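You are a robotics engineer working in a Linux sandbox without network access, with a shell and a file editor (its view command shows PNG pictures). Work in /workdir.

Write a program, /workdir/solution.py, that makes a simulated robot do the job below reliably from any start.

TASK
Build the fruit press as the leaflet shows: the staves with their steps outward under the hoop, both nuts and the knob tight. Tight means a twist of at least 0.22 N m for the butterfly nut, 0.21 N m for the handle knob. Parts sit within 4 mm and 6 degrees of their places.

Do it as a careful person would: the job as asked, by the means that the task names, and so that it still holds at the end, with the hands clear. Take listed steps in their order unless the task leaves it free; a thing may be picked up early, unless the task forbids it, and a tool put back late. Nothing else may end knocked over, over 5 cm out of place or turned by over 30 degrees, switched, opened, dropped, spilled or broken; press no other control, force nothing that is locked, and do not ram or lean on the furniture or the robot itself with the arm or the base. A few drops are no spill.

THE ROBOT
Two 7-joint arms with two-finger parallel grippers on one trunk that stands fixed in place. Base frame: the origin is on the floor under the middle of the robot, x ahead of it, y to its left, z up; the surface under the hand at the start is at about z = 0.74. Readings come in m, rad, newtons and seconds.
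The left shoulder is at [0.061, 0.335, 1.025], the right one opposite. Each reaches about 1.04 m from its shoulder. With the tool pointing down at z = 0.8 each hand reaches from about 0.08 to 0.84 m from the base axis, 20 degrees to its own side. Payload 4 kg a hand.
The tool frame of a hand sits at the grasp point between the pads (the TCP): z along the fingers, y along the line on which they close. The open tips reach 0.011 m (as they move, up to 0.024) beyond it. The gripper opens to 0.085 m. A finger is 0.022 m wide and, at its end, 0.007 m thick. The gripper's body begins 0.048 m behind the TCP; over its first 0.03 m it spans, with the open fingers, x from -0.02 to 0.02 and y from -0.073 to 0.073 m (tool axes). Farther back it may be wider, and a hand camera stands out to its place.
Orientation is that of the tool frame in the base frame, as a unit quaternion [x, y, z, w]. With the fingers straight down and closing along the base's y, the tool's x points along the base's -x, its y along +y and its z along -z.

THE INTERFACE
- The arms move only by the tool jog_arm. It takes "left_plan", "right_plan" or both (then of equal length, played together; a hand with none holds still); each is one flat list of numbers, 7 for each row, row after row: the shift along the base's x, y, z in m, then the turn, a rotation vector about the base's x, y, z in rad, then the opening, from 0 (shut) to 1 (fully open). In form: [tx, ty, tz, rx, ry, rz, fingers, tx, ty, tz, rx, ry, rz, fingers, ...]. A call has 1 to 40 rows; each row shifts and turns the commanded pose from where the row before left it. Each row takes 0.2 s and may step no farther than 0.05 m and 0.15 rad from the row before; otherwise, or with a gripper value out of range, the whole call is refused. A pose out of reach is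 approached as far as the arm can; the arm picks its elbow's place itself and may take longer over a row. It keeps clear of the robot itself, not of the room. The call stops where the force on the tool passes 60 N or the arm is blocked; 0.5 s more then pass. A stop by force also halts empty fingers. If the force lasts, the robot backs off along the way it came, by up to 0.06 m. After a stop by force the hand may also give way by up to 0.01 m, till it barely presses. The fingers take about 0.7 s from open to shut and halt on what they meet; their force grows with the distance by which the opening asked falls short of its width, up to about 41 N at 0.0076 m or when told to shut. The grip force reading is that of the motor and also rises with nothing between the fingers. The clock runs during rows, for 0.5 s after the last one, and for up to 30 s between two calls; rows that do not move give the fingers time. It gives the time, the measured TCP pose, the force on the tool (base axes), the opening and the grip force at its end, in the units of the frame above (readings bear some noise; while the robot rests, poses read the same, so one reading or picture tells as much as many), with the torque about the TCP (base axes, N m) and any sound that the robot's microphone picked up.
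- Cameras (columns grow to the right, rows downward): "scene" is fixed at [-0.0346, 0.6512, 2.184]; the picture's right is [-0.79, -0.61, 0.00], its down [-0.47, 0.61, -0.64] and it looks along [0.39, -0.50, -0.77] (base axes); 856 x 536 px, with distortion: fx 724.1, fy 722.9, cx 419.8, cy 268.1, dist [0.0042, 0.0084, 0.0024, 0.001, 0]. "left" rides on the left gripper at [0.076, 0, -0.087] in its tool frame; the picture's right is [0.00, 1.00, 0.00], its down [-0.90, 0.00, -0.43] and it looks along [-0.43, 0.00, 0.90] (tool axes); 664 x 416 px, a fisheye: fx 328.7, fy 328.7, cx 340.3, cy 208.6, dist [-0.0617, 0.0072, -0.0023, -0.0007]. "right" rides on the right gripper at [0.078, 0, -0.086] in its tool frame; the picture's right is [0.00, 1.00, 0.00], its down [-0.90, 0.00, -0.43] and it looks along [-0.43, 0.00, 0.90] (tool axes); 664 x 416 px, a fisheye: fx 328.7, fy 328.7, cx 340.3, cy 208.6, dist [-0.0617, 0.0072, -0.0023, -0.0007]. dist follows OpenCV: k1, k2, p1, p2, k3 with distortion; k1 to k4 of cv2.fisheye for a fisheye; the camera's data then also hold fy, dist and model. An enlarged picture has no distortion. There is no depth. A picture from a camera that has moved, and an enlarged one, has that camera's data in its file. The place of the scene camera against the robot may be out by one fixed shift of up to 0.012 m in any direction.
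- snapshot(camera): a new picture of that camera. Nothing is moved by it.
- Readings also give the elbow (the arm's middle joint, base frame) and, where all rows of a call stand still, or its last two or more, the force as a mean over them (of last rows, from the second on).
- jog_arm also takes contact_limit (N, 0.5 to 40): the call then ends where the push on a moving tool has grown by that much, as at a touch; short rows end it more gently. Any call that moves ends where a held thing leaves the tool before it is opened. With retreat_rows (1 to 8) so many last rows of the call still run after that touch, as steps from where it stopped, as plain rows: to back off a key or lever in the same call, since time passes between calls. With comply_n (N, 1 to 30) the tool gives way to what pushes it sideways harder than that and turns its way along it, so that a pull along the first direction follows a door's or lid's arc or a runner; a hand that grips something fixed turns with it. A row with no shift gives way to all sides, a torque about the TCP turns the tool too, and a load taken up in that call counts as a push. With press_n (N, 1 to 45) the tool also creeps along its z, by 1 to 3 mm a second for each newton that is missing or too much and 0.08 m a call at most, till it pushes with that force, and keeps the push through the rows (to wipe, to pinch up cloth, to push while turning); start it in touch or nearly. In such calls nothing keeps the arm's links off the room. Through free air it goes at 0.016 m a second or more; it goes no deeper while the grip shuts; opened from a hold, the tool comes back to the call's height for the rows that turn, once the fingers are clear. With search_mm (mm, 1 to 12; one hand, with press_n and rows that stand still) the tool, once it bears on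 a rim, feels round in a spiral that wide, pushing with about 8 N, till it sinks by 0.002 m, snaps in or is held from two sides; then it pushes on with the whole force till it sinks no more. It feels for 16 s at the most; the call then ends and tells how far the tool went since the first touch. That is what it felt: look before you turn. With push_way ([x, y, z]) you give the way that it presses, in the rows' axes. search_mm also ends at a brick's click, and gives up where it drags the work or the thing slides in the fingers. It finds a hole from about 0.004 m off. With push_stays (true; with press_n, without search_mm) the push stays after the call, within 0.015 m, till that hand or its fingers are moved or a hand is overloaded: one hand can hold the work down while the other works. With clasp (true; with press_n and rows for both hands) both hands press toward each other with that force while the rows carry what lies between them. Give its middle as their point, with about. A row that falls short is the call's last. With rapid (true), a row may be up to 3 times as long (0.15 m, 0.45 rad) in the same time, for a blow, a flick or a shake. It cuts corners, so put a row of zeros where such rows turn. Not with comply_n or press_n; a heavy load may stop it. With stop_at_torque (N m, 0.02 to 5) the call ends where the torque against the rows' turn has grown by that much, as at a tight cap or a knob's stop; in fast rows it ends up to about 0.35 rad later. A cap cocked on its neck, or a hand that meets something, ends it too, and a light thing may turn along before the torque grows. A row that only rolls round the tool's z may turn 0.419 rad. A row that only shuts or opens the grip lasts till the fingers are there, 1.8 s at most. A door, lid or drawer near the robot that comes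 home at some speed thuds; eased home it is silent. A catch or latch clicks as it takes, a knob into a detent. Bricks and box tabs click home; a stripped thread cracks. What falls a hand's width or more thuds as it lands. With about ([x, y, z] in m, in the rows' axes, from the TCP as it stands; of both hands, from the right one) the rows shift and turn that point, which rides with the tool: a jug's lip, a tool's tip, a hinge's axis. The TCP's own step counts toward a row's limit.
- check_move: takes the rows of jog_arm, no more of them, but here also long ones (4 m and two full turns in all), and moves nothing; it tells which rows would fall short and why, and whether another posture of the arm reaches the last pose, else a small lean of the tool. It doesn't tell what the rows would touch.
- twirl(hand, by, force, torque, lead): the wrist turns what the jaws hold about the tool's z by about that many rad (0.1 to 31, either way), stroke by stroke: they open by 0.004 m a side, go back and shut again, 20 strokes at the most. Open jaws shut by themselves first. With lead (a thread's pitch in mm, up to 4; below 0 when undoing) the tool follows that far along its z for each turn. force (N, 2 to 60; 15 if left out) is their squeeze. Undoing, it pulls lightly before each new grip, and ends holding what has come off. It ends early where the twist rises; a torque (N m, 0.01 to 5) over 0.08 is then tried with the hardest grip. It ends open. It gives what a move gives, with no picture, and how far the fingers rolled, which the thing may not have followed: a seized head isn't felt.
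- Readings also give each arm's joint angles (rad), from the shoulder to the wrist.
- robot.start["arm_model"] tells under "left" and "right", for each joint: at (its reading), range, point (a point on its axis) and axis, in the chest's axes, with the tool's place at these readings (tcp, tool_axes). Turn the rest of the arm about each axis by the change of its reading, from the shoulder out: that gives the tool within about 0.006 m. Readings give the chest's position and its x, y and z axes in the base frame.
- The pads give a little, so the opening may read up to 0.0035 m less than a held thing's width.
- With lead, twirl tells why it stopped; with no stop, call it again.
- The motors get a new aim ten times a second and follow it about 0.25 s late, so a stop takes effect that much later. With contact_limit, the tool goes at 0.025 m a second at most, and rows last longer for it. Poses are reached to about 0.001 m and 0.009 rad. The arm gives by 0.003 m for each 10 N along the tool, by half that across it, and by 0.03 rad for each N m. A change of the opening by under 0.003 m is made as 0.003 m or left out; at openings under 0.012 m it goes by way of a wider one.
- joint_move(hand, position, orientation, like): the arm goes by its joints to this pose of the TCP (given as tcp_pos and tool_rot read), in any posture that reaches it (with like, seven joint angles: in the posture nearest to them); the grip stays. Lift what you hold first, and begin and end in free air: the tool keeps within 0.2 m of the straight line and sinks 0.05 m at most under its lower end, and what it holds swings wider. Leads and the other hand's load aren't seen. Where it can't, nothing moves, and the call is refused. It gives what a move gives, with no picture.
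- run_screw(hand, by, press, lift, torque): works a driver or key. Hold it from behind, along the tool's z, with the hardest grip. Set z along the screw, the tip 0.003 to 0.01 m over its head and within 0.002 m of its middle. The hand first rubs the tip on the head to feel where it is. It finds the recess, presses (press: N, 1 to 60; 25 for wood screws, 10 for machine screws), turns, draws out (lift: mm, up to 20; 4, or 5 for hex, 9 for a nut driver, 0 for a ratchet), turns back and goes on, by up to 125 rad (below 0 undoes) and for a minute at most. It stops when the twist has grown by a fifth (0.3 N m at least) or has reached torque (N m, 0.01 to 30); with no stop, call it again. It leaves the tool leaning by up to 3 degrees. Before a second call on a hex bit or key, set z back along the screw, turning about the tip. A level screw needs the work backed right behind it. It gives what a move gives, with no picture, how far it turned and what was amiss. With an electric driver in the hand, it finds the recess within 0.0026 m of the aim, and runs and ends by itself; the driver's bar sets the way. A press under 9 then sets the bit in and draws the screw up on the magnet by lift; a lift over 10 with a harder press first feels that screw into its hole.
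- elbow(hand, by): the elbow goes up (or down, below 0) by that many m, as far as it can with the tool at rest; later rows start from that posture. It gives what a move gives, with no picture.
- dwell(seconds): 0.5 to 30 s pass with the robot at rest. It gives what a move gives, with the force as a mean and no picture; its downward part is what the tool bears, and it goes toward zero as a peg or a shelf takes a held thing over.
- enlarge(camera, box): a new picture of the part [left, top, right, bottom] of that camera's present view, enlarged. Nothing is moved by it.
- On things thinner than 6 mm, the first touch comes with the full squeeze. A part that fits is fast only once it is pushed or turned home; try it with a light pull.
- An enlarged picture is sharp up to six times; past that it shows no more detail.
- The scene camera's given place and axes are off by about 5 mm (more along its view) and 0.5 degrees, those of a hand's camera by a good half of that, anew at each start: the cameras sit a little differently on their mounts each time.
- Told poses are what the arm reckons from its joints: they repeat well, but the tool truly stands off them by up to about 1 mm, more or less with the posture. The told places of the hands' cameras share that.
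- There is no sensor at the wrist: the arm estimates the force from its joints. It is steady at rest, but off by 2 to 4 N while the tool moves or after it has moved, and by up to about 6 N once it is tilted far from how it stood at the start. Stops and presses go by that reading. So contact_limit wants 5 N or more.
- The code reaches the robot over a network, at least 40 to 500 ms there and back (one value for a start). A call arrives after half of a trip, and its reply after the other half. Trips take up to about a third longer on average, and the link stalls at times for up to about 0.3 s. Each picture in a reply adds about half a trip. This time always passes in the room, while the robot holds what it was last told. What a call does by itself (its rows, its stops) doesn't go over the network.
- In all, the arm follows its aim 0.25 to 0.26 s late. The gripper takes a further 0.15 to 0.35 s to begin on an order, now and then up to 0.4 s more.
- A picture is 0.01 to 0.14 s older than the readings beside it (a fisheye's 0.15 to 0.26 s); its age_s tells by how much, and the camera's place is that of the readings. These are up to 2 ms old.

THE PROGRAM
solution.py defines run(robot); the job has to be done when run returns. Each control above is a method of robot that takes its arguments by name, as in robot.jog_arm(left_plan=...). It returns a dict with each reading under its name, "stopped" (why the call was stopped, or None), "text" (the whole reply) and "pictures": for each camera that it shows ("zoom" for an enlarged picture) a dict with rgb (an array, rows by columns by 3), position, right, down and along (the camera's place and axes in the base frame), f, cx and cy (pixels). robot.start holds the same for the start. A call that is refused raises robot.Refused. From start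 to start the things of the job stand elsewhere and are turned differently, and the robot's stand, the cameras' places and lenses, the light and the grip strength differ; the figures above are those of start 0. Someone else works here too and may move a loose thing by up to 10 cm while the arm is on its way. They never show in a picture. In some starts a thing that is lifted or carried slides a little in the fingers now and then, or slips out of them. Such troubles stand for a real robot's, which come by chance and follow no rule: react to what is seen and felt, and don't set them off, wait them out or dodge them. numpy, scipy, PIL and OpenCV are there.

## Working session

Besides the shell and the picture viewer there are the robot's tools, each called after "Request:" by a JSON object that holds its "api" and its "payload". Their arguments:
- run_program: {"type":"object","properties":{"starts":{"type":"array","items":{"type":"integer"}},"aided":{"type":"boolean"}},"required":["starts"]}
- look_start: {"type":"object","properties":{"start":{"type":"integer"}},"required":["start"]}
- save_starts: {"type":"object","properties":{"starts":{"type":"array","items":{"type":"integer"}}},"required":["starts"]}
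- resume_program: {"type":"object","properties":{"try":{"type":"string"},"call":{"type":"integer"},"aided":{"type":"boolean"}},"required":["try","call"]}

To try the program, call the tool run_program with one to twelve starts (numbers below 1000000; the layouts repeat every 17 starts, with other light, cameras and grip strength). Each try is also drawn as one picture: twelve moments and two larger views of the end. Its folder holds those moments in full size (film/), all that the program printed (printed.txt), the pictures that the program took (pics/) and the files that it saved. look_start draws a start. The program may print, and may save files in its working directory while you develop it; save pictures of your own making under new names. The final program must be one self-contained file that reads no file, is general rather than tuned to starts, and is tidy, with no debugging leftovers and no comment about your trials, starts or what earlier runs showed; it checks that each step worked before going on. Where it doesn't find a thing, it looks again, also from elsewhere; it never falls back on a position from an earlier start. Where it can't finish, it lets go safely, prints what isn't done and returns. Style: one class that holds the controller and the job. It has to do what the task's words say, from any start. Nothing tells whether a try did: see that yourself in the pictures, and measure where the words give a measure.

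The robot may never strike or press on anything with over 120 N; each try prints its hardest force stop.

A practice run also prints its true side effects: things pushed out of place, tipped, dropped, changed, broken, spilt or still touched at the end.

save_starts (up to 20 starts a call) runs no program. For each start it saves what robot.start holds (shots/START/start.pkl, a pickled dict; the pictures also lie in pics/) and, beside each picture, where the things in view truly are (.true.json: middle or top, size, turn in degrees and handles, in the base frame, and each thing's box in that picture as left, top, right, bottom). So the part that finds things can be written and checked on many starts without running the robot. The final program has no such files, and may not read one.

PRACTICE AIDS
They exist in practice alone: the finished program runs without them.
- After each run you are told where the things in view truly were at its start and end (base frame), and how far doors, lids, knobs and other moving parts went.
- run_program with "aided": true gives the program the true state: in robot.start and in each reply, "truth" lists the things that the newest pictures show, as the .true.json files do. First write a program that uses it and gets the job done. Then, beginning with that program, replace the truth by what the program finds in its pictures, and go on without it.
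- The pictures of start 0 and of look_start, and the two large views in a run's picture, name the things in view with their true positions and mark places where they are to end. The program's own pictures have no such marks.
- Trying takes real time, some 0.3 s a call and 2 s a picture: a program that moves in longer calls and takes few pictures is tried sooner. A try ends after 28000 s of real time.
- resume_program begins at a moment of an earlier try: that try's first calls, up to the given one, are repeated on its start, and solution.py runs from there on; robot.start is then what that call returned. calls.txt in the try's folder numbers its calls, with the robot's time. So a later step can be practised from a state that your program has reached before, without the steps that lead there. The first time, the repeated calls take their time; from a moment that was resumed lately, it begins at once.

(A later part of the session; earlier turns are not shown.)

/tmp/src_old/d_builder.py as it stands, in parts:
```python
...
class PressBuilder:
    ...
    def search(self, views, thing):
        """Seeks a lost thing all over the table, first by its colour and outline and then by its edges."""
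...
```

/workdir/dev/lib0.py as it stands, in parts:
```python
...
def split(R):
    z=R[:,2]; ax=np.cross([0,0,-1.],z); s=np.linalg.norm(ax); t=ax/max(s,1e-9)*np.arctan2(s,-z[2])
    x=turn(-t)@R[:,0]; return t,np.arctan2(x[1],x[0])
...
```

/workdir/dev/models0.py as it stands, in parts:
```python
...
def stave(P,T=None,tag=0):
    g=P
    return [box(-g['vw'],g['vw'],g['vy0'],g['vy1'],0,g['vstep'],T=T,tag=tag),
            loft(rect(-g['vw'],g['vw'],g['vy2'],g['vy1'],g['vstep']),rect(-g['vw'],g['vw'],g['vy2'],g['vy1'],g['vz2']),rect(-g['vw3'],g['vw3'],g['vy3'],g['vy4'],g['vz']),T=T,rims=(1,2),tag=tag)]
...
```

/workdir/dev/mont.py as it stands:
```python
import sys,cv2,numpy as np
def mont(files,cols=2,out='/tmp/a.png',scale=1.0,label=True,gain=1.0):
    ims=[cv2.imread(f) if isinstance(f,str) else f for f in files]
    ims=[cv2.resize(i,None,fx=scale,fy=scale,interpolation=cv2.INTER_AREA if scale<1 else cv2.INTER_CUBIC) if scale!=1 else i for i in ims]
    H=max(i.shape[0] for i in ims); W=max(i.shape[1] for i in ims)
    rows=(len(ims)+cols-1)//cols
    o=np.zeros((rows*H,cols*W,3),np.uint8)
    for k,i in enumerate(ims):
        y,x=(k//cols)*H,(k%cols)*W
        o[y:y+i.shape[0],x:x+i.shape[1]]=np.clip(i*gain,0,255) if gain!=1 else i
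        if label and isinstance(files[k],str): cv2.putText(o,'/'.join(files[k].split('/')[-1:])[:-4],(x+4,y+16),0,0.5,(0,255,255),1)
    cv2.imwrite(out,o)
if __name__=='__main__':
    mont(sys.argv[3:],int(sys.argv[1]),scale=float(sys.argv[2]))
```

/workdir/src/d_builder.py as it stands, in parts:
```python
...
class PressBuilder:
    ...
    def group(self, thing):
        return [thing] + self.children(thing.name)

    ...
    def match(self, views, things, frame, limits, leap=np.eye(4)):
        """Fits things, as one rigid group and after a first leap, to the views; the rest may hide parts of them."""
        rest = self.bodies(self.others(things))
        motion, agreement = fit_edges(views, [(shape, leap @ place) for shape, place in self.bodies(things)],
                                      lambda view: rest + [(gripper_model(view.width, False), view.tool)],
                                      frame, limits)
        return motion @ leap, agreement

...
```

```bash
cd /workdir; cat runs/0[34]*/log.txt 2>/dev/null | grep -E "^ +seat stave" | awk '{print $4}' | sort -n | uniq -c | head -40; echo; cat runs/0[34]*/log.txt | grep -E "^ +gap stave" | awk '{printf "%d\n", $4}' | sort -n | uniq -c; cat src/c_pictures.py | sed -n 1,170p
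```

```text
      1 0.63
      4 0.76
      3 0.77
      3 0.78
      3 0.79
      4 0.8
      5 0.81
     10 0.82
      5 0.83
      6 0.84
      6 0.86
      1 0.87
      5 0.88
      2 0.89
      4 0.9
      3 0.91
      5 0.92
      2 0.93
      1 0.95
      1 0.96
      2 0.97
      1 0.98

      1 -7
      1 -5
      1 -1
    178 0
    279 1
     16 2
      9 3
      4 4
      1 5
      2 6
      1 7
      1 8
      2 9
      1 15
      9 16
     25 17
      8 18
      1 19
      1 23
      1 24
      4 26
      4 27
      8 28
      1 29
# ---------------------------------------------------------------- pictures

def make_view(picture, mount, width):
    """A picture with its camera's true pose and the features in which edges and colours are sought."""
    told = pose_of_axes(picture["position"], picture["right"], picture["down"], picture["along"])
    tool = told @ inv(NOMINAL_MOUNT)
    red, green, blue = cv2.split(np.log(cv2.GaussianBlur(picture["rgb"].astype(np.float32), (0, 0), 0.8) + 20))
    return Record(tool=tool, camera=tool @ mount, width=width, f=picture["f"], centre=(picture["cx"], picture["cy"]),
                  fisheye=picture["dist"][:4] if picture.get("model") == "fisheye" else None,
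                  features=np.dstack(((red + green + blue) / 3, 1.5 * (red - green), 1.5 * (green - blue))))


def project(view, points):
    """Pixels of points that are given in the base frame."""
    local = apply(inv(view.camera), points)
    if view.fisheye is None:
        scale = 1 / np.maximum(local[:, 2], 1e-4)
    else:
        radius = np.maximum(np.hypot(local[:, 0], local[:, 1]), 1e-9)
        angle = np.arctan2(radius, local[:, 2])
        scale = angle * np.polyval([*view.fisheye[::-1], 1], np.minimum(angle, 1.3) ** 2) / radius
    return local[:, :2] * scale[:, None] * view.f + view.centre


def in_picture(view, pixels):
    inside = ((pixels > 4) & (pixels < np.array(view.features.shape[1::-1]) - 5)).all(1)
    return inside if view.fisheye is None else inside & (norm(pixels - view.centre, axis=1) < 0.94 * view.f)


def visible_edges(view, bodies, blockers):
    """Points and tangents of those edges of the bodies that the camera sees. A body is a model and its pose."""
    eye = view.camera[:3, 3]
    points, tangents = [], []
    for shape, place in bodies:
        facing = np.einsum("ijk,ik->ij", shape.normals, unit(apply(inv(place), eye) - shape.points))
        seen = np.where(shape.smooth, facing.prod(1) < 0, facing.max(1) > 0.02)
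        points.append(apply(place, shape.points[seen]))
        tangents.append(shape.tangents[seen] @ place[:3, :3].T)
    points, tangents = np.vstack(points), np.vstack(tangents)
    keep = in_picture(view, project(view, points)) & (norm(np.cross(tangents, unit(points - eye)), axis=1) > 0.25)
    for shape, place in bodies + blockers:
        keep[keep] = ~hidden(shape, apply(inv(place), points[keep]), apply(inv(place), eye))
    return points[keep], tangents[keep]


def edge_strengths(view, points, tangents, frame, span):
    """The picture's contrast within span pixels across each edge, and how the edge shifts as the frame moves."""
    pixels = project(view, points)
    along = unit(project(view, points + 1e-4 * tangents) - pixels)
    across = along[:, ::-1] * (-1, 1)
    axes = frame[:3, :3].T
    motions = [*axes, *(np.cross(axis, points - frame[:3, 3]) for axis in axes)]
    shifts = np.column_stack([((project(view, points + 1e-5 * motion) - pixels) * across).sum(1) / 1e-5
                              for motion in motions])
    line = pixels[:, None] + np.arange(-span - 1, span + 2)[:, None] * across[:, None]
    values = sum(cv2.remap(view.features, (line + side * along[:, None]).astype(np.float32), None, cv2.INTER_LINEAR,
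                           borderMode=cv2.BORDER_REPLICATE) for side in (-2, 0, 2)) / 3
    return norm(values[:, 2:] - values[:, :-2], axis=2), shifts


def ridges(strengths):
    """The strengths with all but their clear local maxima set to zero."""
    inner = strengths[:, 1:-1]
    peaks = (inner >= strengths[:, :-2]) & (inner > strengths[:, 2:]) & (inner > 0.03)
    return np.pad(inner * peaks, ((0, 0), (1, 1)))


def telling_edges(shifts, limits):
    """Indices of 400 edge points, drawn so that every way of moving is witnessed by equally many."""
    travel = shifts * limits
    leverage = np.cumsum((travel @ inv(travel.T @ travel + len(travel) * np.eye(6)) * travel).sum(1))
    return np.searchsorted(leverage, (np.arange(400) + 0.5) / 400 * leverage[-1])


def vote(strengths, shifts, limits, tolerance):
    """The motion, within the limits, that brings most edges onto contrast."""
    span = strengths.shape[1] // 2
    travel = limits * np.percentile(np.abs(shifts), 80, axis=0)
    step = max(1.5, tolerance, travel.max() / 15)
    counts = (travel / step).astype(int) * (travel >= np.sort(travel)[-3])
    motions = grid(*(np.linspace(-limit, limit, 2 * count + 1) * (count > 0) for limit, count in zip(limits, counts)))
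    reward = np.minimum(ridges(strengths) / 0.15, 1)
    reward = np.max([np.roll(reward, k, 1) * np.exp(-0.5 * (k / step) ** 2) for k in range(-8, 9)], axis=0)
    columns = (motions.astype(np.float32) @ shifts.T.astype(np.float32) + span + 0.5).astype(np.int32)
    total = reward[np.arange(len(shifts)), np.clip(columns, 0, 2 * span)].mean(1)
    return motions[np.argmax(total - 0.02 * ((motions / limits) ** 2).sum(1))]


def nearest_edges(strengths):
    """Offset, in pixels, and weight of the most likely edge on each line."""
    span = strengths.shape[1] // 2
    offsets = np.arange(-span, span + 1)
    peaks = ridges(strengths)
    best = np.clip(np.argmax(np.sqrt(peaks) * np.exp(-1.4 * (offsets / span) ** 2), axis=1), 1, 2 * span - 1)
    rows = np.arange(len(best))
    before, top, after = (strengths[rows, best + k] for k in (-1, 0, 1))
    fraction = np.clip(0.5 * (before - after) / np.minimum(before - 2 * top + after, -1e-9), -0.5, 0.5)
    return offsets[best] + fraction, np.minimum(peaks[rows, best] / 0.15, 1)


def fit_edges(views, bodies, blockers, frame, limits):
    """Moves bodies as one, by about the limits along and round the frame's axes at most, to match the views.

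    Returns that motion, in the base frame, and the share of the visible edges that the pictures bear out.
    """
    limits = np.array(limits, float)
    motion = np.zeros(6)
    for stage, reach in enumerate((None, 5, 3.4, 2.5, 2.5)):
        if stage < 2:
            begun = frame @ pose(*motion) @ inv(frame)
            moved = [(shape, begun @ place) for shape, place in bodies]
            sights = [(view, *visible_edges(view, moved, blockers(view))) for view in views]
            sights = [sight for sight in sights if len(sight[1]) > 20]
            if not sights:
                return np.eye(4), 0.0
            tolerance = max(1.2, *(0.3 * MM * view.f / norm(points - view.camera[:3, 3], axis=1).mean()
                                   for view, points, _ in sights))
        if stage == 0:
            farthest = max(np.abs(edge_strengths(*sight, frame, 1)[1] * limits).sum(1).max() for sight in sights)
            reach = min(110, 8 + farthest) / tolerance
        now = frame @ pose(*motion)
        since = now @ inv(frame) @ inv(begun)
        found = [edge_strengths(view, apply(since, points), tangents, now, round(reach * tolerance))
                 for view, points, tangents in sights]
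        strengths, shifts = (np.vstack(part) for part in zip(*found))
        telling = telling_edges(shifts, limits)
        if stage == 0:
            motion = vote(strengths[telling], shifts[telling], limits, tolerance)
            continue
        offsets, weights = nearest_edges(strengths)
        prior, step = (6 * tolerance / limits) ** 2, np.zeros(6)
        for _ in range(6):
            trust = weights / (1 + ((offsets - shifts @ step) / (reach * tolerance / 4)) ** 2) ** 1.5
            step = np.linalg.solve(shifts.T @ (shifts * trust[:, None]) + np.diag(prior),
                                   shifts.T @ (trust * offsets) - prior * motion)
        motion = numbers(pose(*motion) @ pose(*step))
    agreed = (weights > 0) & (np.abs(offsets - shifts @ step) < tolerance)
    return frame @ pose(*motion) @ inv(frame), agreed[telling].mean()


# ---------------------------------------------------------------- maps of the table

TABLE = 0.74
CELL = 2 * MM
MAP_X, MAP_Y = np.arange(0.2, 1.0, CELL), np.arange(-0.72, 0.64, CELL)
LEVELS = (4 * MM, 10 * MM, 50 * MM)


def stands(place):
    """Whether a thing at this place stands upright on the table."""
    return place[2, 2] > np.cos(3 * DEG) and abs(place[2, 3] - TABLE) < 4 * MM


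def settled(place):
    """Where a part that is let go at this place comes to rest: one that leans only a little rights itself."""
    return pose(*place[:2, 3], TABLE, rz=heading(place[:3, 0])) if place[2, 2] > 0.8 else place


def outline_mask(view, bodies, margin):
    """The pixels that the bodies cover, widened by a margin."""
    mask = np.zeros(view.features.shape[:2], np.uint8)
    for shape, place in bodies:
        for solid in shape.solids:
            corners = solid.corners
            if len(corners) <= 12:
                corners = np.vstack([(corners[:, None] * share + corners * (1 - share)).reshape(-1, 3)
                                     for share in (0, 0.25, 0.5)])
            pixels = project(view, apply(place, corners))
            cv2.fillConvexPoly(mask, cv2.convexHull(pixels.round().astype(np.int32)), 1)
    return cv2.dilate(mask, np.ones((2 * margin + 1, 2 * margin + 1), np.uint8)) > 0
```

```bash
cd /workdir; sed -n 254,298p runs/045_start130/log.txt | cut -c1-200
```

```text
    FIT stave 9 left 0.48
#195 t417 jog_a l n5  [0.5193, -0.0366, 0.9568] F [0.2, -1.1, -0.9] w 0.0181 q 0.5 0.8 -0.4 1.1 0.3 1.4 0.1 el 1.33 
#196 t423 jog_a l n24  [0.5712, 0.1738, 0.9575] F [-0.2, -0.2, -0.3] w 0.024 q 0.4 0.6 0.3 1.3 -0.2 1.2 -1.8 el 1.37 
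    v63 fit rack 2+4 ag 0.88 n 302 d [ 0.4  0.6  0.3  0.2 -0.   1.7]
    v63 fit stave 9+0 ag 0.91 n 108 d [ 0.  -0.   0.  -0.   0.1 -0.5]
    v63 fit stave 9+0 ag 0.41 n 109 d [ 0.   0.1  0.  -1.   0.1  0.1]
#198 t425 jog_a l n6  [0.5696, 0.1747, 0.8858] F [1.0, -0.1, 1.5] w 0.024 q 0.4 0.7 0.2 1.4 -0.2 1.1 -1.8 el 1.35 
    v64 fit rack 2+4 ag 0.93 n 299 d [-0.4 -0.4  0.2  0.1 -0.1  0.2]
#200 t428 jog_a l n3 {'contact_limit': 12} [0.5701, 0.1755, 0.8507] F [-0.2, 0.0, 0.4] w 0.024 q 0.4 0.7 0.2 1.5 -0.2 1.0 -1.8 el 1.34 
#201 t430 jog_a l n1  [0.5702, 0.1754, 0.851] F [-0.3, -0.1, 0.7] w 0.0065 q 0.4 0.7 0.2 1.5 -0.2 1.0 -1.8 el 1.34 
#202 t431 jog_a l n2  [0.5706, 0.1752, 0.8689] F [0.3, -0.3, -0.1] w 0.0065 q 0.4 0.7 0.2 1.5 -0.2 1.0 -1.8 el 1.35 
#203 t437 jog_a l n24  [0.4923, -0.0198, 1.0384] F [0.7, 0.1, -0.5] w 0.0043 q 0.6 0.6 -0.2 1.0 0.1 1.5 -0.5 el 1.36 
    v65 fit basin+6 ag 0.77 n 2285 d [ 0.  -0.5 -0.2 -1.1 -0.2 -1.4]
    v65 fit stave 9+0 ag 0.33 n 140 d [-0.  -0.   0.   1.1 -0.2 -0.5]
    v65 fit stave 9+0 ag 0.14 n 141 d [  0.1  -0.    0.6   1.  -10.8  -0.4]
    v65 fit stave 9+0 ag 0.21 n 140 d [ -1.3  -0.1   7.    1.2 -22.   -0.5]
#205 t441 jog_a l n10  [0.4927, -0.0191, 0.8861] F [0.2, 1.0, 0.7] w 0.0043 q 0.6 0.7 -0.2 1.3 0.1 1.1 -0.5 el 1.34 
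    v66 fit basin+6 ag 0.73 n 1235 d [-0.3  0.6 -0.5 -0.4  0.2 -0. ]
    v66 fit stave 9+0 ag 0.25 n 111 d [-0.   0.  -0.  -0.8 -0.2 -0.1]
    v66 fit stave 9+0 ag 0.17 n 114 d [  0.5   0.    1.4  -1.1 -20.8  -0. ]
    v66 fit stave 9+0 ag 0.39 n 109 d [ 0.6 -0.  10.2 -1.1 14.6 -0.3]
    align [  2.3   1.1  -0.5   1.8 -20.5  -2. ]
#207 t443 jog_a l n2  [0.4924, -0.0203, 0.8863] F [0.2, -0.4, -0.6] w 0.0043 q 0.6 0.7 -0.2 1.3 0.1 1.1 -0.5 el 1.34 
    v67 fit basin+6 ag 0.72 n 1187 d [ 0.2 -0.2 -0.5 -0.7  0.3  0.2]
    v67 fit stave 9+0 ag 0.27 n 108 d [ 0.  -0.1  0.   0.6  0.1 -0.6]
    v67 fit stave 9+0 ag 0.42 n 108 d [ 0.6 -0.   0.9  0.6 12.6 -0.4]
    v67 fit stave 9+0 ag 0.44 n 107 d [ 2.1 -0.  11.2 -0.1 39.3  0.2]
    align [  5.4  -0.9 -11.4  -3.4 -35.2   3.6]
#209 t445 jog_a l n2  [0.4916, -0.0199, 0.8978] F [0.7, -0.4, -0.4] w 0.0043 q 0.6 0.7 -0.2 1.3 0.1 1.2 -0.5 el 1.33 
    v68 fit basin+6 ag 0.73 n 1236 d [ 0.   0.1 -0.6 -0.7  0.3 -0.2]
    v68 fit stave 9+0 ag 0.30 n 120 d [ 0.  -0.  -0.   0.5  0.2  0. ]
    v68 fit stave 9+0 ag 0.33 n 127 d [  -1.2   -0.    -1.1   -0.3 -111.    -0.2]
    v68 fit stave 9+0 ag 0.33 n 122 d [ 2.1  0.  11.  -0.2 40.4  0.1]
    align [ 0.7  0.8 -0.1  5.9 -4.1  3.3]
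#211 t447 jog_a l n2  [0.4917, -0.0198, 0.8979] F [0.8, 0.3, 0.8] w 0.0043 q 0.6 0.8 -0.2 1.2 0.1 1.2 -0.5 el 1.33 
#212 t448 jog_a l n2  [0.4918, -0.0198, 0.898] F [0.8, 0.4, 1.0] w 0.0043 q 0.6 0.8 -0.2 1.2 0.1 1.2 -0.5 el 1.33 
#213 t449 jog_a l n2  [0.4915, -0.0186, 0.8981] F [1.6, 0.6, 0.3] w 0.0043 q 0.6 0.7 -0.2 1.2 0.1 1.2 -0.5 el 1.33 
#214 t453 jog_a l n11 {'contact_limit': 14} [0.4914, -0.0188, 0.8703] F [0.0, -0.9, 0.1] w 0.0041 q 0.6 0.8 -0.2 1.3 0.1 1.1 -0.5 el 1.32 
    gap stave 9 -5.4
#215 t454 jog_a l n1  [0.4914, -0.0188, 0.8703] F [0.0, -0.5, -0.2] w 0.0181 q 0.6 0.8 -0.2 1.3 0.1 1.1 -0.5 el 1.32 
#216 t456 jog_a l n5  [0.4909, -0.019, 0.9104] F [-0.4, -1.0, 0.8] w 0.0181 q 0.6 0.7 -0.2 1.2 0.1 1.2 -0.5 el 1.34 
    v69 fit basin+7 ag 0.59 n 612 d [-0.1 -0.  -0.2 -0.2  0.5  1.5]
    v69 fit stave 9+0 ag 0.34 n 123 d [-0.  -0.1  0.   0.2 -2.4 -3.2]
    v69 fit stave 9+0 ag 0.23 n 205 d [ -0.    0.2   0.8 -62.3  -7.   -7.2]
    SETBACK the stave 9 is not in its seat
```

```bash
cd /workdir; R=runs/045_start130; python3 dev/mont.py 3 1 $R/o065.jpg $R/o066.jpg $R/o067.jpg $R/o068.jpg $R/o069.jpg $R/o064.jpg
```

```text
(no output)
```

View /tmp/a.png

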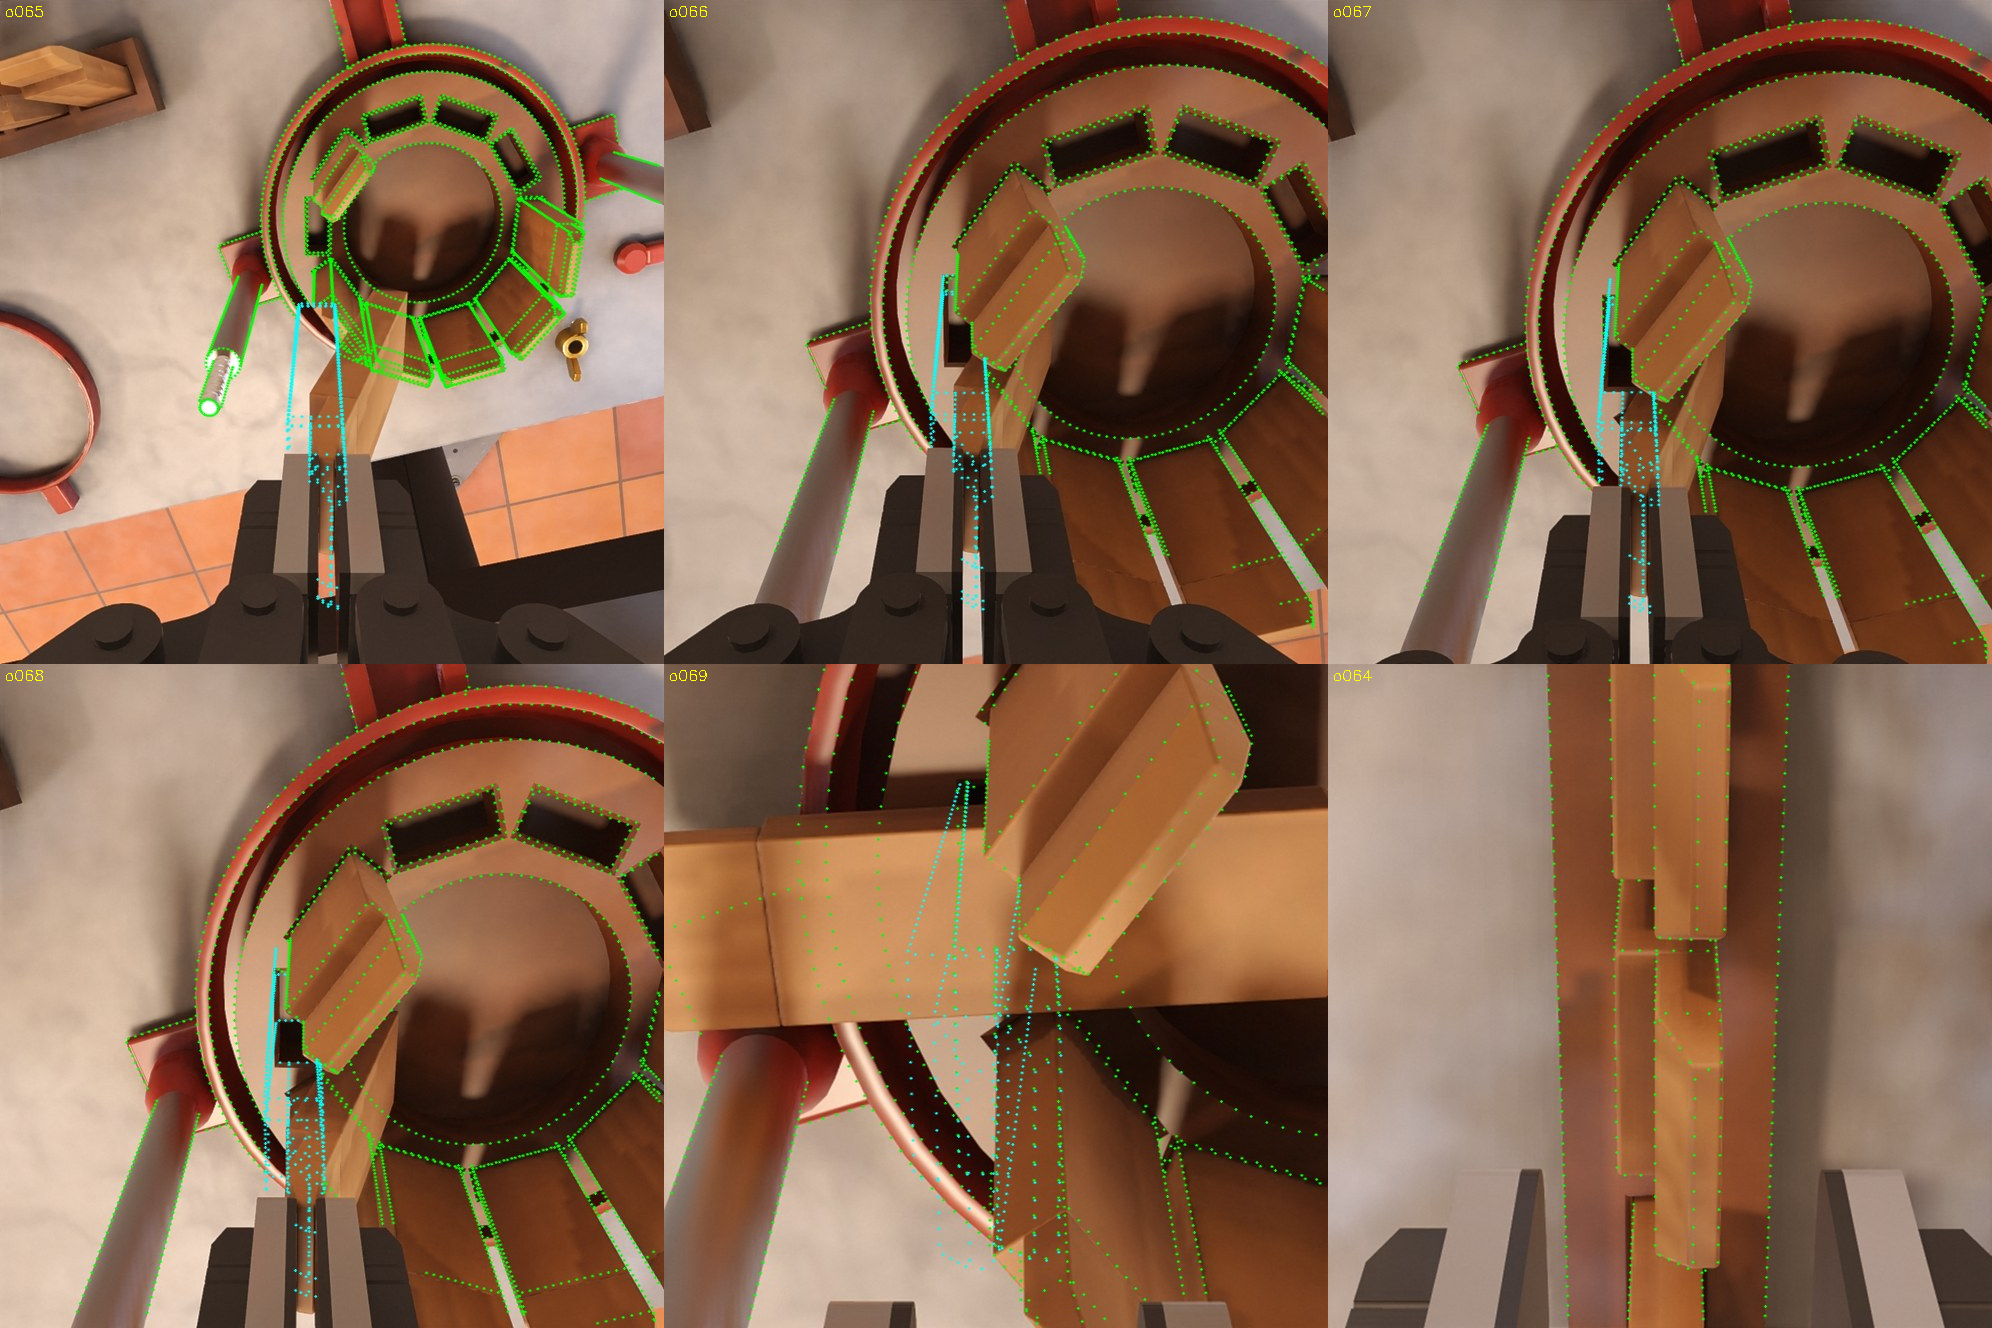

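```bash
cd /workdir; cat > /tmp/stat.py <<'EOF'
import re,glob,collections,numpy as np
seat=collections.defaultdict(list); held=collections.defaultdict(list); events=[]
for f in sorted(glob.glob('runs/0[2-4]*/log.txt')):
    L=open(f).read().split('\n')
    for i,l in enumerate(L):
        m=re.match(r'\s+gap (\w+)( \d+)? (-?[\d.]+)',l)
        if m and m.group(1) in('stave','hoop','beam','handle') and float(m.group(3))<6:
            # next: release
            if 'jog_a' in L[i+1] and ' n1 ' in L[i+1]:
                fits=[]
                for k in range(i+2,min(i+9,len(L))):
                    mm=re.match(r'\s+v(\d+) fit '+m.group(1)+r'[ \d]*\+0 ag ([\d.]+) n (\d+)',L[k])
                    if mm: fits.append(float(mm.group(2)))
                    if 'FIT' in L[k] or 'SETBACK' in L[k]: break
                if fits: seat[m.group(1)].append((fits[1] if len(fits)>1 and fits[1]>fits[0]+.12 else fits[0],f,i,float(m.group(3))))
for k,v in seat.items():
    a=np.array([x[0] for x in v]); print(k,len(a),np.percentile(a,[0,1,2,5,10,50]).round(2))
    for x in sorted(v)[:10]: print('   ',x)
EOF
python3 /tmp/stat.py
```

```text
stave 679 [0.34 0.71 0.73 0.75 0.77 0.84]
    (0.34, 'runs/045_start130/log.txt', 291, -5.4)
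    (0.63, 'runs/045_start128/log.txt', 124, 5.6)
    (0.69, 'runs/036_start61/log.txt', 77, 0.8)
    (0.69, 'runs/043_start85/log.txt', 189, 1.1)
    (0.7, 'runs/040_start72/log.txt', 139, 1.6)
    (0.71, 'runs/021_start25/log.txt', 282, 0.8)
    (0.71, 'runs/021_start30/log.txt', 83, 0.9)
    (0.71, 'runs/040_start52/log.txt', 131, 1.5)
    (0.71, 'runs/040_start72/log.txt', 169, 1.3)
    (0.71, 'runs/043_start89/log.txt', 216, -0.7)
hoop 57 [0.44 0.51 0.56 0.6  0.66 0.84]
    (0.44, 'runs/043_start89/log.txt', 367, 5.8)
    (0.56, 'runs/043_start91/log.txt', 345, 0.7)
    (0.59, 'runs/036_start57/log.txt', 356, 0.8)
    (0.6, 'runs/021_start30/log.txt', 367, 1.9)
    (0.65, 'runs/043_start92/log.txt', 342, 0.7)
    (0.66, 'runs/021_start17/log.txt', 373, 0.7)
    (0.66, 'runs/024_start9/log.txt', 343, -3.6)
    (0.66, 'runs/036_start61/log.txt', 340, 0.9)
    (0.66, 'runs/040_start52/log.txt', 364, 0.9)
    (0.68, 'runs/022_start46/log.txt', 330, 0.2)
beam 60 [0.56 0.68 0.77 0.79 0.8  0.86]
    (0.56, 'runs/043_start135/log.txt', 378, -0.1)
    (0.77, 'runs/045_start125/log.txt', 391, -0.5)
    (0.78, 'runs/022_start44/log.txt', 367, 0.7)
    (0.79, 'runs/043_start88/log.txt', 404, -0.4)
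    (0.79, 'runs/043_start91/log.txt', 377, -0.8)
    (0.79, 'runs/043_start92/log.txt', 372, -0.5)
    (0.8, 'runs/043_start87/log.txt', 416, -0.9)
    (0.8, 'runs/045_start127/log.txt', 393, -0.4)
    (0.81, 'runs/036_start61/log.txt', 371, -0.6)
    (0.81, 'runs/040_start72/log.txt', 408, -0.2)
handle 51 [0.75 0.76 0.77 0.78 0.79 0.82]
    (0.75, 'runs/043_start91/log.txt', 594, 0.2)
    (0.77, 'runs/040_start70/log.txt', 627, 0.5)
    (0.78, 'runs/043_start86/log.txt', 630, 0.3)
    (0.79, 'runs/022_start36/log.txt', 481, 0.3)
    (0.79, 'runs/036_start60/log.txt', 686, 0.5)
    (0.79, 'runs/043_start87/log.txt', 636, -0.1)
    (0.8, 'runs/022_start40/log.txt', 462, -0.5)
    (0.8, 'runs/040_start56/log.txt', 755, 0.2)
    (0.8, 'runs/040_start63/log.txt', 609, 0.5)
    (0.8, 'runs/040_start69/log.txt', 664, 0.7)
```

```bash
cd /workdir; cat > /tmp/stat2.py <<'EOF'
import re,glob,collections,numpy as np
rows=[]
for f in sorted(glob.glob('runs/0[34]*/log.txt')):
    L=open(f).read().split('\n')
    idx=[i for i,l in enumerate(L) if re.match(r'\s+FIT ',l)]+[len(L)]
    for a,b in zip(idx,idx[1:]):
        m=re.match(r'\s+FIT (\w+)( \d+)?',L[a]); kind=m.group(1)
        if kind!='stave': continue
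        seg=L[a:b]
        # find grasp
        w0=None; ws=[]; fits=collections.OrderedDict(); gaps=[]; sb=None
        for l in seg:
            mm=re.search(r' w ([\d.]+) q',l)
            if mm:
                w=float(mm.group(1))
                if w0 is None and ' n1 ' in l and w<0.009: w0=w; continue
                if w0 is not None:
                    if w>0.012: break
                    ws.append(w)
            if w0 is not None:
                mm=re.match(r'\s+v(\d+) fit stave[ \d]*\+0 ag ([\d.]+) n (\d+) d \[(.*)\]',l)
                if mm: fits.setdefault(mm.group(1),[]).append((float(mm.group(2)),[float(x) for x in mm.group(4).split()]))
                mm=re.match(r'\s+gap stave \d+ (-?[\d.]+)',l)
                if mm: gaps.append(float(mm.group(1)))
                if 'SETBACK' in l: sb=l.strip(); break
        if w0 is None or not fits: continue
        ags=[];wide=[]
        for v,fs in fits.items():
            near=fs[0]; far=max(fs[1:],key=lambda x:x[0]) if len(fs)>1 else near
            if far[0]>near[0]+.12: ags.append(far[0]); wide.append((far[1][0],far[1][2],far[1][4]))
            else: ags.append(near[0])
        rows.append((f[5:-8],a,w0,min(ws),ags,wide,gaps,sb))
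print(len(rows))
dw=np.array([r[2]-r[3] for r in rows])*1000
print('width drop',np.percentile(dw,[50,90,99,100]).round(2))
mn=np.array([min(r[4]) for r in rows]); print('min ag',np.percentile(mn,[0,1,2,5,10,25,50]).round(2))
for r in rows:
    big=[w for w in r[5] if abs(w[0])>2 or abs(w[1])>3 or abs(w[2])>30]
    if r[2]-r[3]>0.0005 or min(r[4])<0.42 or big or len(r[6])>1 or r[7] or (r[6] and not -1<r[6][-1]<3): print(r[0],r[1],r[2],r[3],r[4],big,r[6],r[7])
EOF
python3 /tmp/stat2.py | cut -c1-260
```

```text
504
width drop [0.  0.  0.  2.4]
min ag [0.21 0.41 0.43 0.5  0.54 0.6  0.65]
030_start14 262 0.0065 0.0065 [0.66, 0.59] [(-0.1, -0.6, 44.1)] [17.3, 0.2] None
031_start12 318 0.0063 0.0063 [0.49, 0.53, 0.62] [(-1.3, -0.2, -37.2), (0.3, -0.0, 41.3)] [1.1] None
031_start2 269 0.0065 0.0065 [0.62, 0.61] [] [4.5] None
036_start51 249 0.0065 0.0065 [0.41, 0.53] [] [0.8] None
036_start53 172 0.0064 0.0064 [0.78, 0.75] [(0.4, 3.2, -1.6)] [1.3] None
036_start57 128 0.0065 0.0065 [0.37, 0.65] [] [2.0] None
036_start60 69 0.0064 0.0064 [0.41, 0.65] [] [4.4] None
040_start56 79 0.0065 0.0065 [0.42, 0.52] [(0.4, 0.2, 36.4)] [] SETBACK the left hand fell short
040_start65 286 0.0065 0.0065 [0.69, 0.62] [] [3.1] None
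040_start69 198 0.0064 0.0064 [0.46, 0.69] [] [3.3] None
043_start86 261 0.0065 0.0065 [0.59, 0.61] [] [3.1] None
043_start86 320 0.0065 0.0065 [0.57, 0.56] [] [3.8] None
043_start88 49 0.0065 0.0065 [0.52, 0.65] [] [4.1] None
043_start88 136 0.0065 0.0065 [0.56, 0.6] [(-1.4, 7.5, -5.2)] [-0.7] None
043_start88 258 0.0065 0.0065 [0.57, 0.6] [] [3.6] None
043_start89 87 0.0065 0.0065 [0.75, 0.61] [] [3.3] None
043_start89 174 0.0065 0.0065 [0.58, 0.6, 0.45, 0.62] [(-0.7, -0.1, 38.7), (-0.3, 8.4, 21.2)] [8.7, 7.6, -0.7] None
043_start89 222 0.0065 0.0065 [0.68, 0.62] [] [3.2] None
043_start90 199 0.0063 0.0063 [0.67, 0.64] [] [-1.2] None
043_start94 102 0.0064 0.0064 [0.68, 0.65] [(-1.3, 5.5, 10.0)] [-0.7] None
045_start126 31 0.0065 0.0065 [0.61, 0.65] [] [3.3] None
045_start126 120 0.0065 0.0065 [0.47, 0.63] [] [3.1] None
045_start128 78 0.0062 0.0062 [0.62, 0.58, 0.46, 0.55] [(-1.2, 9.3, -36.0)] [9.5, 6.0, 6.9, 5.6] None
045_start128 191 0.0062 0.0062 [0.41, 0.55] [] [1.6] None
045_start128 288 0.0062 0.0062 [0.54, 0.53] [] [4.4] None
045_start129 92 0.0064 0.0064 [0.76, 0.61] [(-1.3, 8.7, -29.6)] [9.6, -7.9] None
045_start129 187 0.0064 0.0056 [0.24] [] [] SETBACK the stave 4 sits askew in the fingers
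045_start129 377 0.0064 0.0064 [0.76, 0.81] [(0.4, 3.4, -0.6)] [0.8] None
045_start130 253 0.0065 0.0041 [0.33, 0.39, 0.44, 0.3] [(0.6, 10.2, 14.6), (2.1, 11.2, 39.3)] [-5.4] None
045_start130 403 0.0065 0.0065 [0.67, 0.55, 0.7] [] [28.7, 28.3] SETBACK the left hand fell short
045_start130 605 0.0065 0.0065 [0.76, 0.69, 0.54, 0.47, 0.63, 0.63, 0.73] [(-2.1, 5.4, 10.3)] [27.1, 26.3, 24.2, 23.9, 26.4, 26.5] SETBACK the stave 6 did not go in
045_start130 752 0.0065 0.0065 [0.74, 0.7, 0.59, 0.55, 0.63, 0.71, 0.51, 0.64] [] [28.0, 27.7, 28.2, 28.3, 28.0, 28.2] SETBACK the stave 10 did not go in
045_start130 899 0.0065 0.0065 [0.7, 0.57, 0.68, 0.59, 0.38, 0.68, 0.6, 0.67] [] [27.9, 26.8, 28.6, 29.1, 27.2, 18.0] SETBACK the stave 10 did not go in
045_start130 1075 0.0065 0.0065 [0.68, 0.67, 0.66, 0.58, 0.54, 0.68, 0.69, 0.67] [] [18.3, 17.0, 17.8, 17.1, 17.4, 17.1] SETBACK the stave 10 did not go in
045_start130 1226 0.0065 0.0065 [0.7, 0.66, 0.57, 0.55, 0.72, 0.56, 0.56, 0.8, 0.58, 0.49] [] [16.8, 16.5, 17.3, 17.0, 17.4, 17.4] SETBACK the stave 10 did not go in
045_start130 1407 0.0065 0.0065 [0.72, 0.68, 0.55, 0.53, 0.57, 0.54, 0.56, 0.51, 0.59, 0.49] [] [17.3, 16.9, 17.3, 16.9, 17.4, 17.7] SETBACK the stave 10 did not go in
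045_start130 1563 0.0065 0.0065 [0.66, 0.62, 0.75, 0.67, 0.53, 0.73, 0.73, 0.56] [] [18.0, 18.2, 18.4, 18.5, 18.7, 19.0] SETBACK the stave 10 did not go in
045_start130 1736 0.0065 0.0065 [0.73, 0.75, 0.52, 0.58, 0.73, 0.6, 0.53, 0.56, 0.62, 0.55] [(0.1, -0.0, -40.8)] [16.7, 16.8, 17.1, 17.0, 18.1, 17.9] SETBACK the stave 10 did not go in
045_start130 1897 0.0065 0.0065 [0.74, 0.67, 0.54, 0.58, 0.64, 0.55, 0.71, 0.58, 0.54] [] [17.0, 16.2, 17.1, 17.5, 17.5, 17.3] SETBACK the stave 10 did not go in
045_start130 2073 0.0065 0.0065 [0.71, 0.69, 0.41, 0.64, 0.81, 0.68, 0.56] [] [16.9, 15.7, 17.1, 17.0, 17.0, 16.9] SETBACK the stave 10 did not go in
045_start131 31 0.0064 0.0052 [0.21] [] [] SETBACK the stave 1 sits askew in the fingers
```

```bash
cd /workdir; for x in "045_start129 92" "043_start88 136" "043_start89 174" "043_start94 102" "045_start129 187" "045_start131 31"; do set -- $x; echo "== $x"; sed -n "$(($2+1)),$(($2+50))p" runs/$1/log.txt | awk '/FIT/{c++} c<2' | grep -E "fit stave|gap|SETB|align" | sed -n '3,22p' | cut -c1-120; done
```

```text
== 045_start129 92
    v30 fit stave 7+0 ag 0.38 n 154 d [-0.1 -0.1 -0.   0.7 -1.6 -0.9]
    v30 fit stave 7+0 ag 0.68 n 167 d [-1.1 -0.1  0.4  0.1 -4.2 -0.6]
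    v30 fit stave 7+0 ag 0.76 n 169 d [ -1.3  -0.    8.7   0.1 -29.6  -1.1]
    v31 fit stave 7+0 ag 0.61 n 140 d [ 0.   0.1 -0.   1.9  0.9  0.5]
    v31 fit stave 7+0 ag 0.60 n 140 d [-0.1  0.1  0.3 -0.7  0.4  0.9]
    align [ 0.9  0.1  9.3 -1.  -2.9 -1.2]
    gap stave 7 9.6
    gap stave 7 -7.9
    v32 fit stave 7+0 ag 0.97 n 117 d [-0.  -0.   0.  -0.2 -2.  -0.9]
    v32 fit stave 7+0 ag 0.97 n 116 d [-0.  -0.   0.6 -0.5  1.3 -1.6]
== 043_start88 136
    v40 fit stave 4+0 ag 0.23 n 156 d [-0.  -0.3  0.   3.8  0.3 -1.9]
    v40 fit stave 4+0 ag 0.47 n 161 d [  0.7  -0.3   3.4   3.3 -13.6  -2. ]
    v40 fit stave 4+0 ag 0.56 n 159 d [-1.4 -0.3  7.5  5.8 -5.2 -1.6]
    v41 fit stave 4+0 ag 0.60 n 128 d [-0.1 -0.  -0.   1.2 -0.4  0.6]
    v41 fit stave 4+0 ag 0.65 n 128 d [-0.2 -0.   0.   1.1  3.   0.6]
    align [ 0.1 -0.3  8.9 -0.8  1.5  2.1]
    gap stave 4 -0.7
    v42 fit stave 4+0 ag 0.84 n 136 d [ 0.   0.1  0.  -2.4  2.7  4.1]
    v42 fit stave 4+0 ag 0.86 n 135 d [ 0.   0.1  0.9 -1.3 -1.7  9.3]
== 043_start89 174
    v45 fit stave 10+0 ag 0.42 n 178 d [-0.   0.  -0.   0.5 -0.3 -0.1]
    v45 fit stave 10+0 ag 0.58 n 177 d [-0.7  0.  -0.1  1.7 38.7 -0. ]
    v46 fit stave 10+0 ag 0.60 n 177 d [-0.  -0.1 -0.  -0.2  1.2 -0.6]
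    v46 fit stave 10+0 ag 0.57 n 177 d [-0.3 -0.1  0.2 -0.4  6.4 -0.7]
    align [-0.4 -0.5  9.7  1.6  2.6 -1. ]
    gap stave 10 8.7
    gap stave 10 7.6
    v47 fit stave 10+0 ag 0.23 n 165 d [-0.  -0.1  0.   3.  -1.1 -1.1]
    v47 fit stave 10+0 ag 0.29 n 157 d [ 1.  -0.2  3.5  1.2 24.7 -0.8]
    v47 fit stave 10+0 ag 0.45 n 157 d [-0.3 -0.2  8.4  1.9 21.2 -0.5]
    align [  3.2   2.9  -4.4  -3.   21.6 -25.2]
    v48 fit stave 10+0 ag 0.62 n 157 d [-0.  -0.1 -0.   4.2 -0.8 -0.6]
    v48 fit stave 10+0 ag 0.57 n 157 d [ 0.2 -0.1 -0.8  4.8 11.2 -1.6]
    align [-1.  -0.6 -0.2 -5.7  2.5 -0.8]
    gap stave 10 -0.7
    v49 fit stave 10+0 ag 0.71 n 171 d [ 0.1 -0.1  0.  -5.8  9.2  3.9]
    v49 fit stave 10+0 ag 0.63 n 173 d [ -0.1   0.2   2.9   2.3 -13.   15. ]
== 043_start94 102
    v30 fit stave 7+0 ag 0.36 n 165 d [-0.  -0.  -0.  -0.  -0.7 -0.1]
    v30 fit stave 7+0 ag 0.58 n 166 d [ 0.4 -0.   1.7  0.2  3.5 -0. ]
    v30 fit stave 7+0 ag 0.68 n 166 d [-1.3 -0.   5.5  0.2 10.  -0.8]
    v31 fit stave 7+0 ag 0.65 n 166 d [-0.   0.  -0.   1.2  1.1  0.1]
    v31 fit stave 7+0 ag 0.68 n 166 d [-0.3  0.  -0.   0.9  4.1  0.3]
    align [-0.3 -0.2  9.4  1.2 -0.1 -1. ]
    gap stave 7 -0.7
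    v32 fit stave 7+0 ag 0.80 n 158 d [ 0.1 -0.1  0.  -1.3 10.1  0.5]
    v32 fit stave 7+0 ag 0.79 n 158 d [-0.  -0.2  0.2 -2.  11.4 -0.8]
== 045_start129 187
    v45 fit stave 4+0 ag 0.24 n 143 d [ 0.   0.  -0.   0.4  0.4 -0. ]
    v45 fit stave 4+0 ag 0.11 n 143 d [ 0.   0.   0.3 -0.7  4.1  0.4]
    v45 fit stave 4+0 ag 0.35 n 152 d [ 1.6  0.   9.2 -1.  90.9  0.2]
    SETBACK the stave 4 sits askew in the fingers
    SETBACK the stave 4 left the fingers
== 045_start131 31
    v20 fit stave 1+0 ag 0.21 n 143 d [0.  0.1 0.  0.3 0.5 0.5]
    v20 fit stave 1+0 ag 0.26 n 143 d [ -0.4   0.1  -1.1   0.1 -13.5   0.4]
    v20 fit stave 1+0 ag 0.09 n 146 d [-0.2  0.1  8.9  0.4  4.7  0.4]
    SETBACK the stave 1 sits askew in the fingers
    v27 fit stave 1+0 ag 0.21 n 143 d [ 0.   0.  -0.   0.1  0.1  0.4]
    v27 fit stave 1+0 ag 0.21 n 144 d [ 0.7  0.   1.3  0.2 -3.9  0.3]
    v27 fit stave 1+0 ag 0.13 n 144 d [-0.6  0.   7.5  0.  -2.1  0.3]
    v28 fit stave 1+0 ag 0.09 n 178 d [-1.3  0.1  0.  -0.  -0.  -0.1]
    SETBACK the stave 1 is not where it was
```

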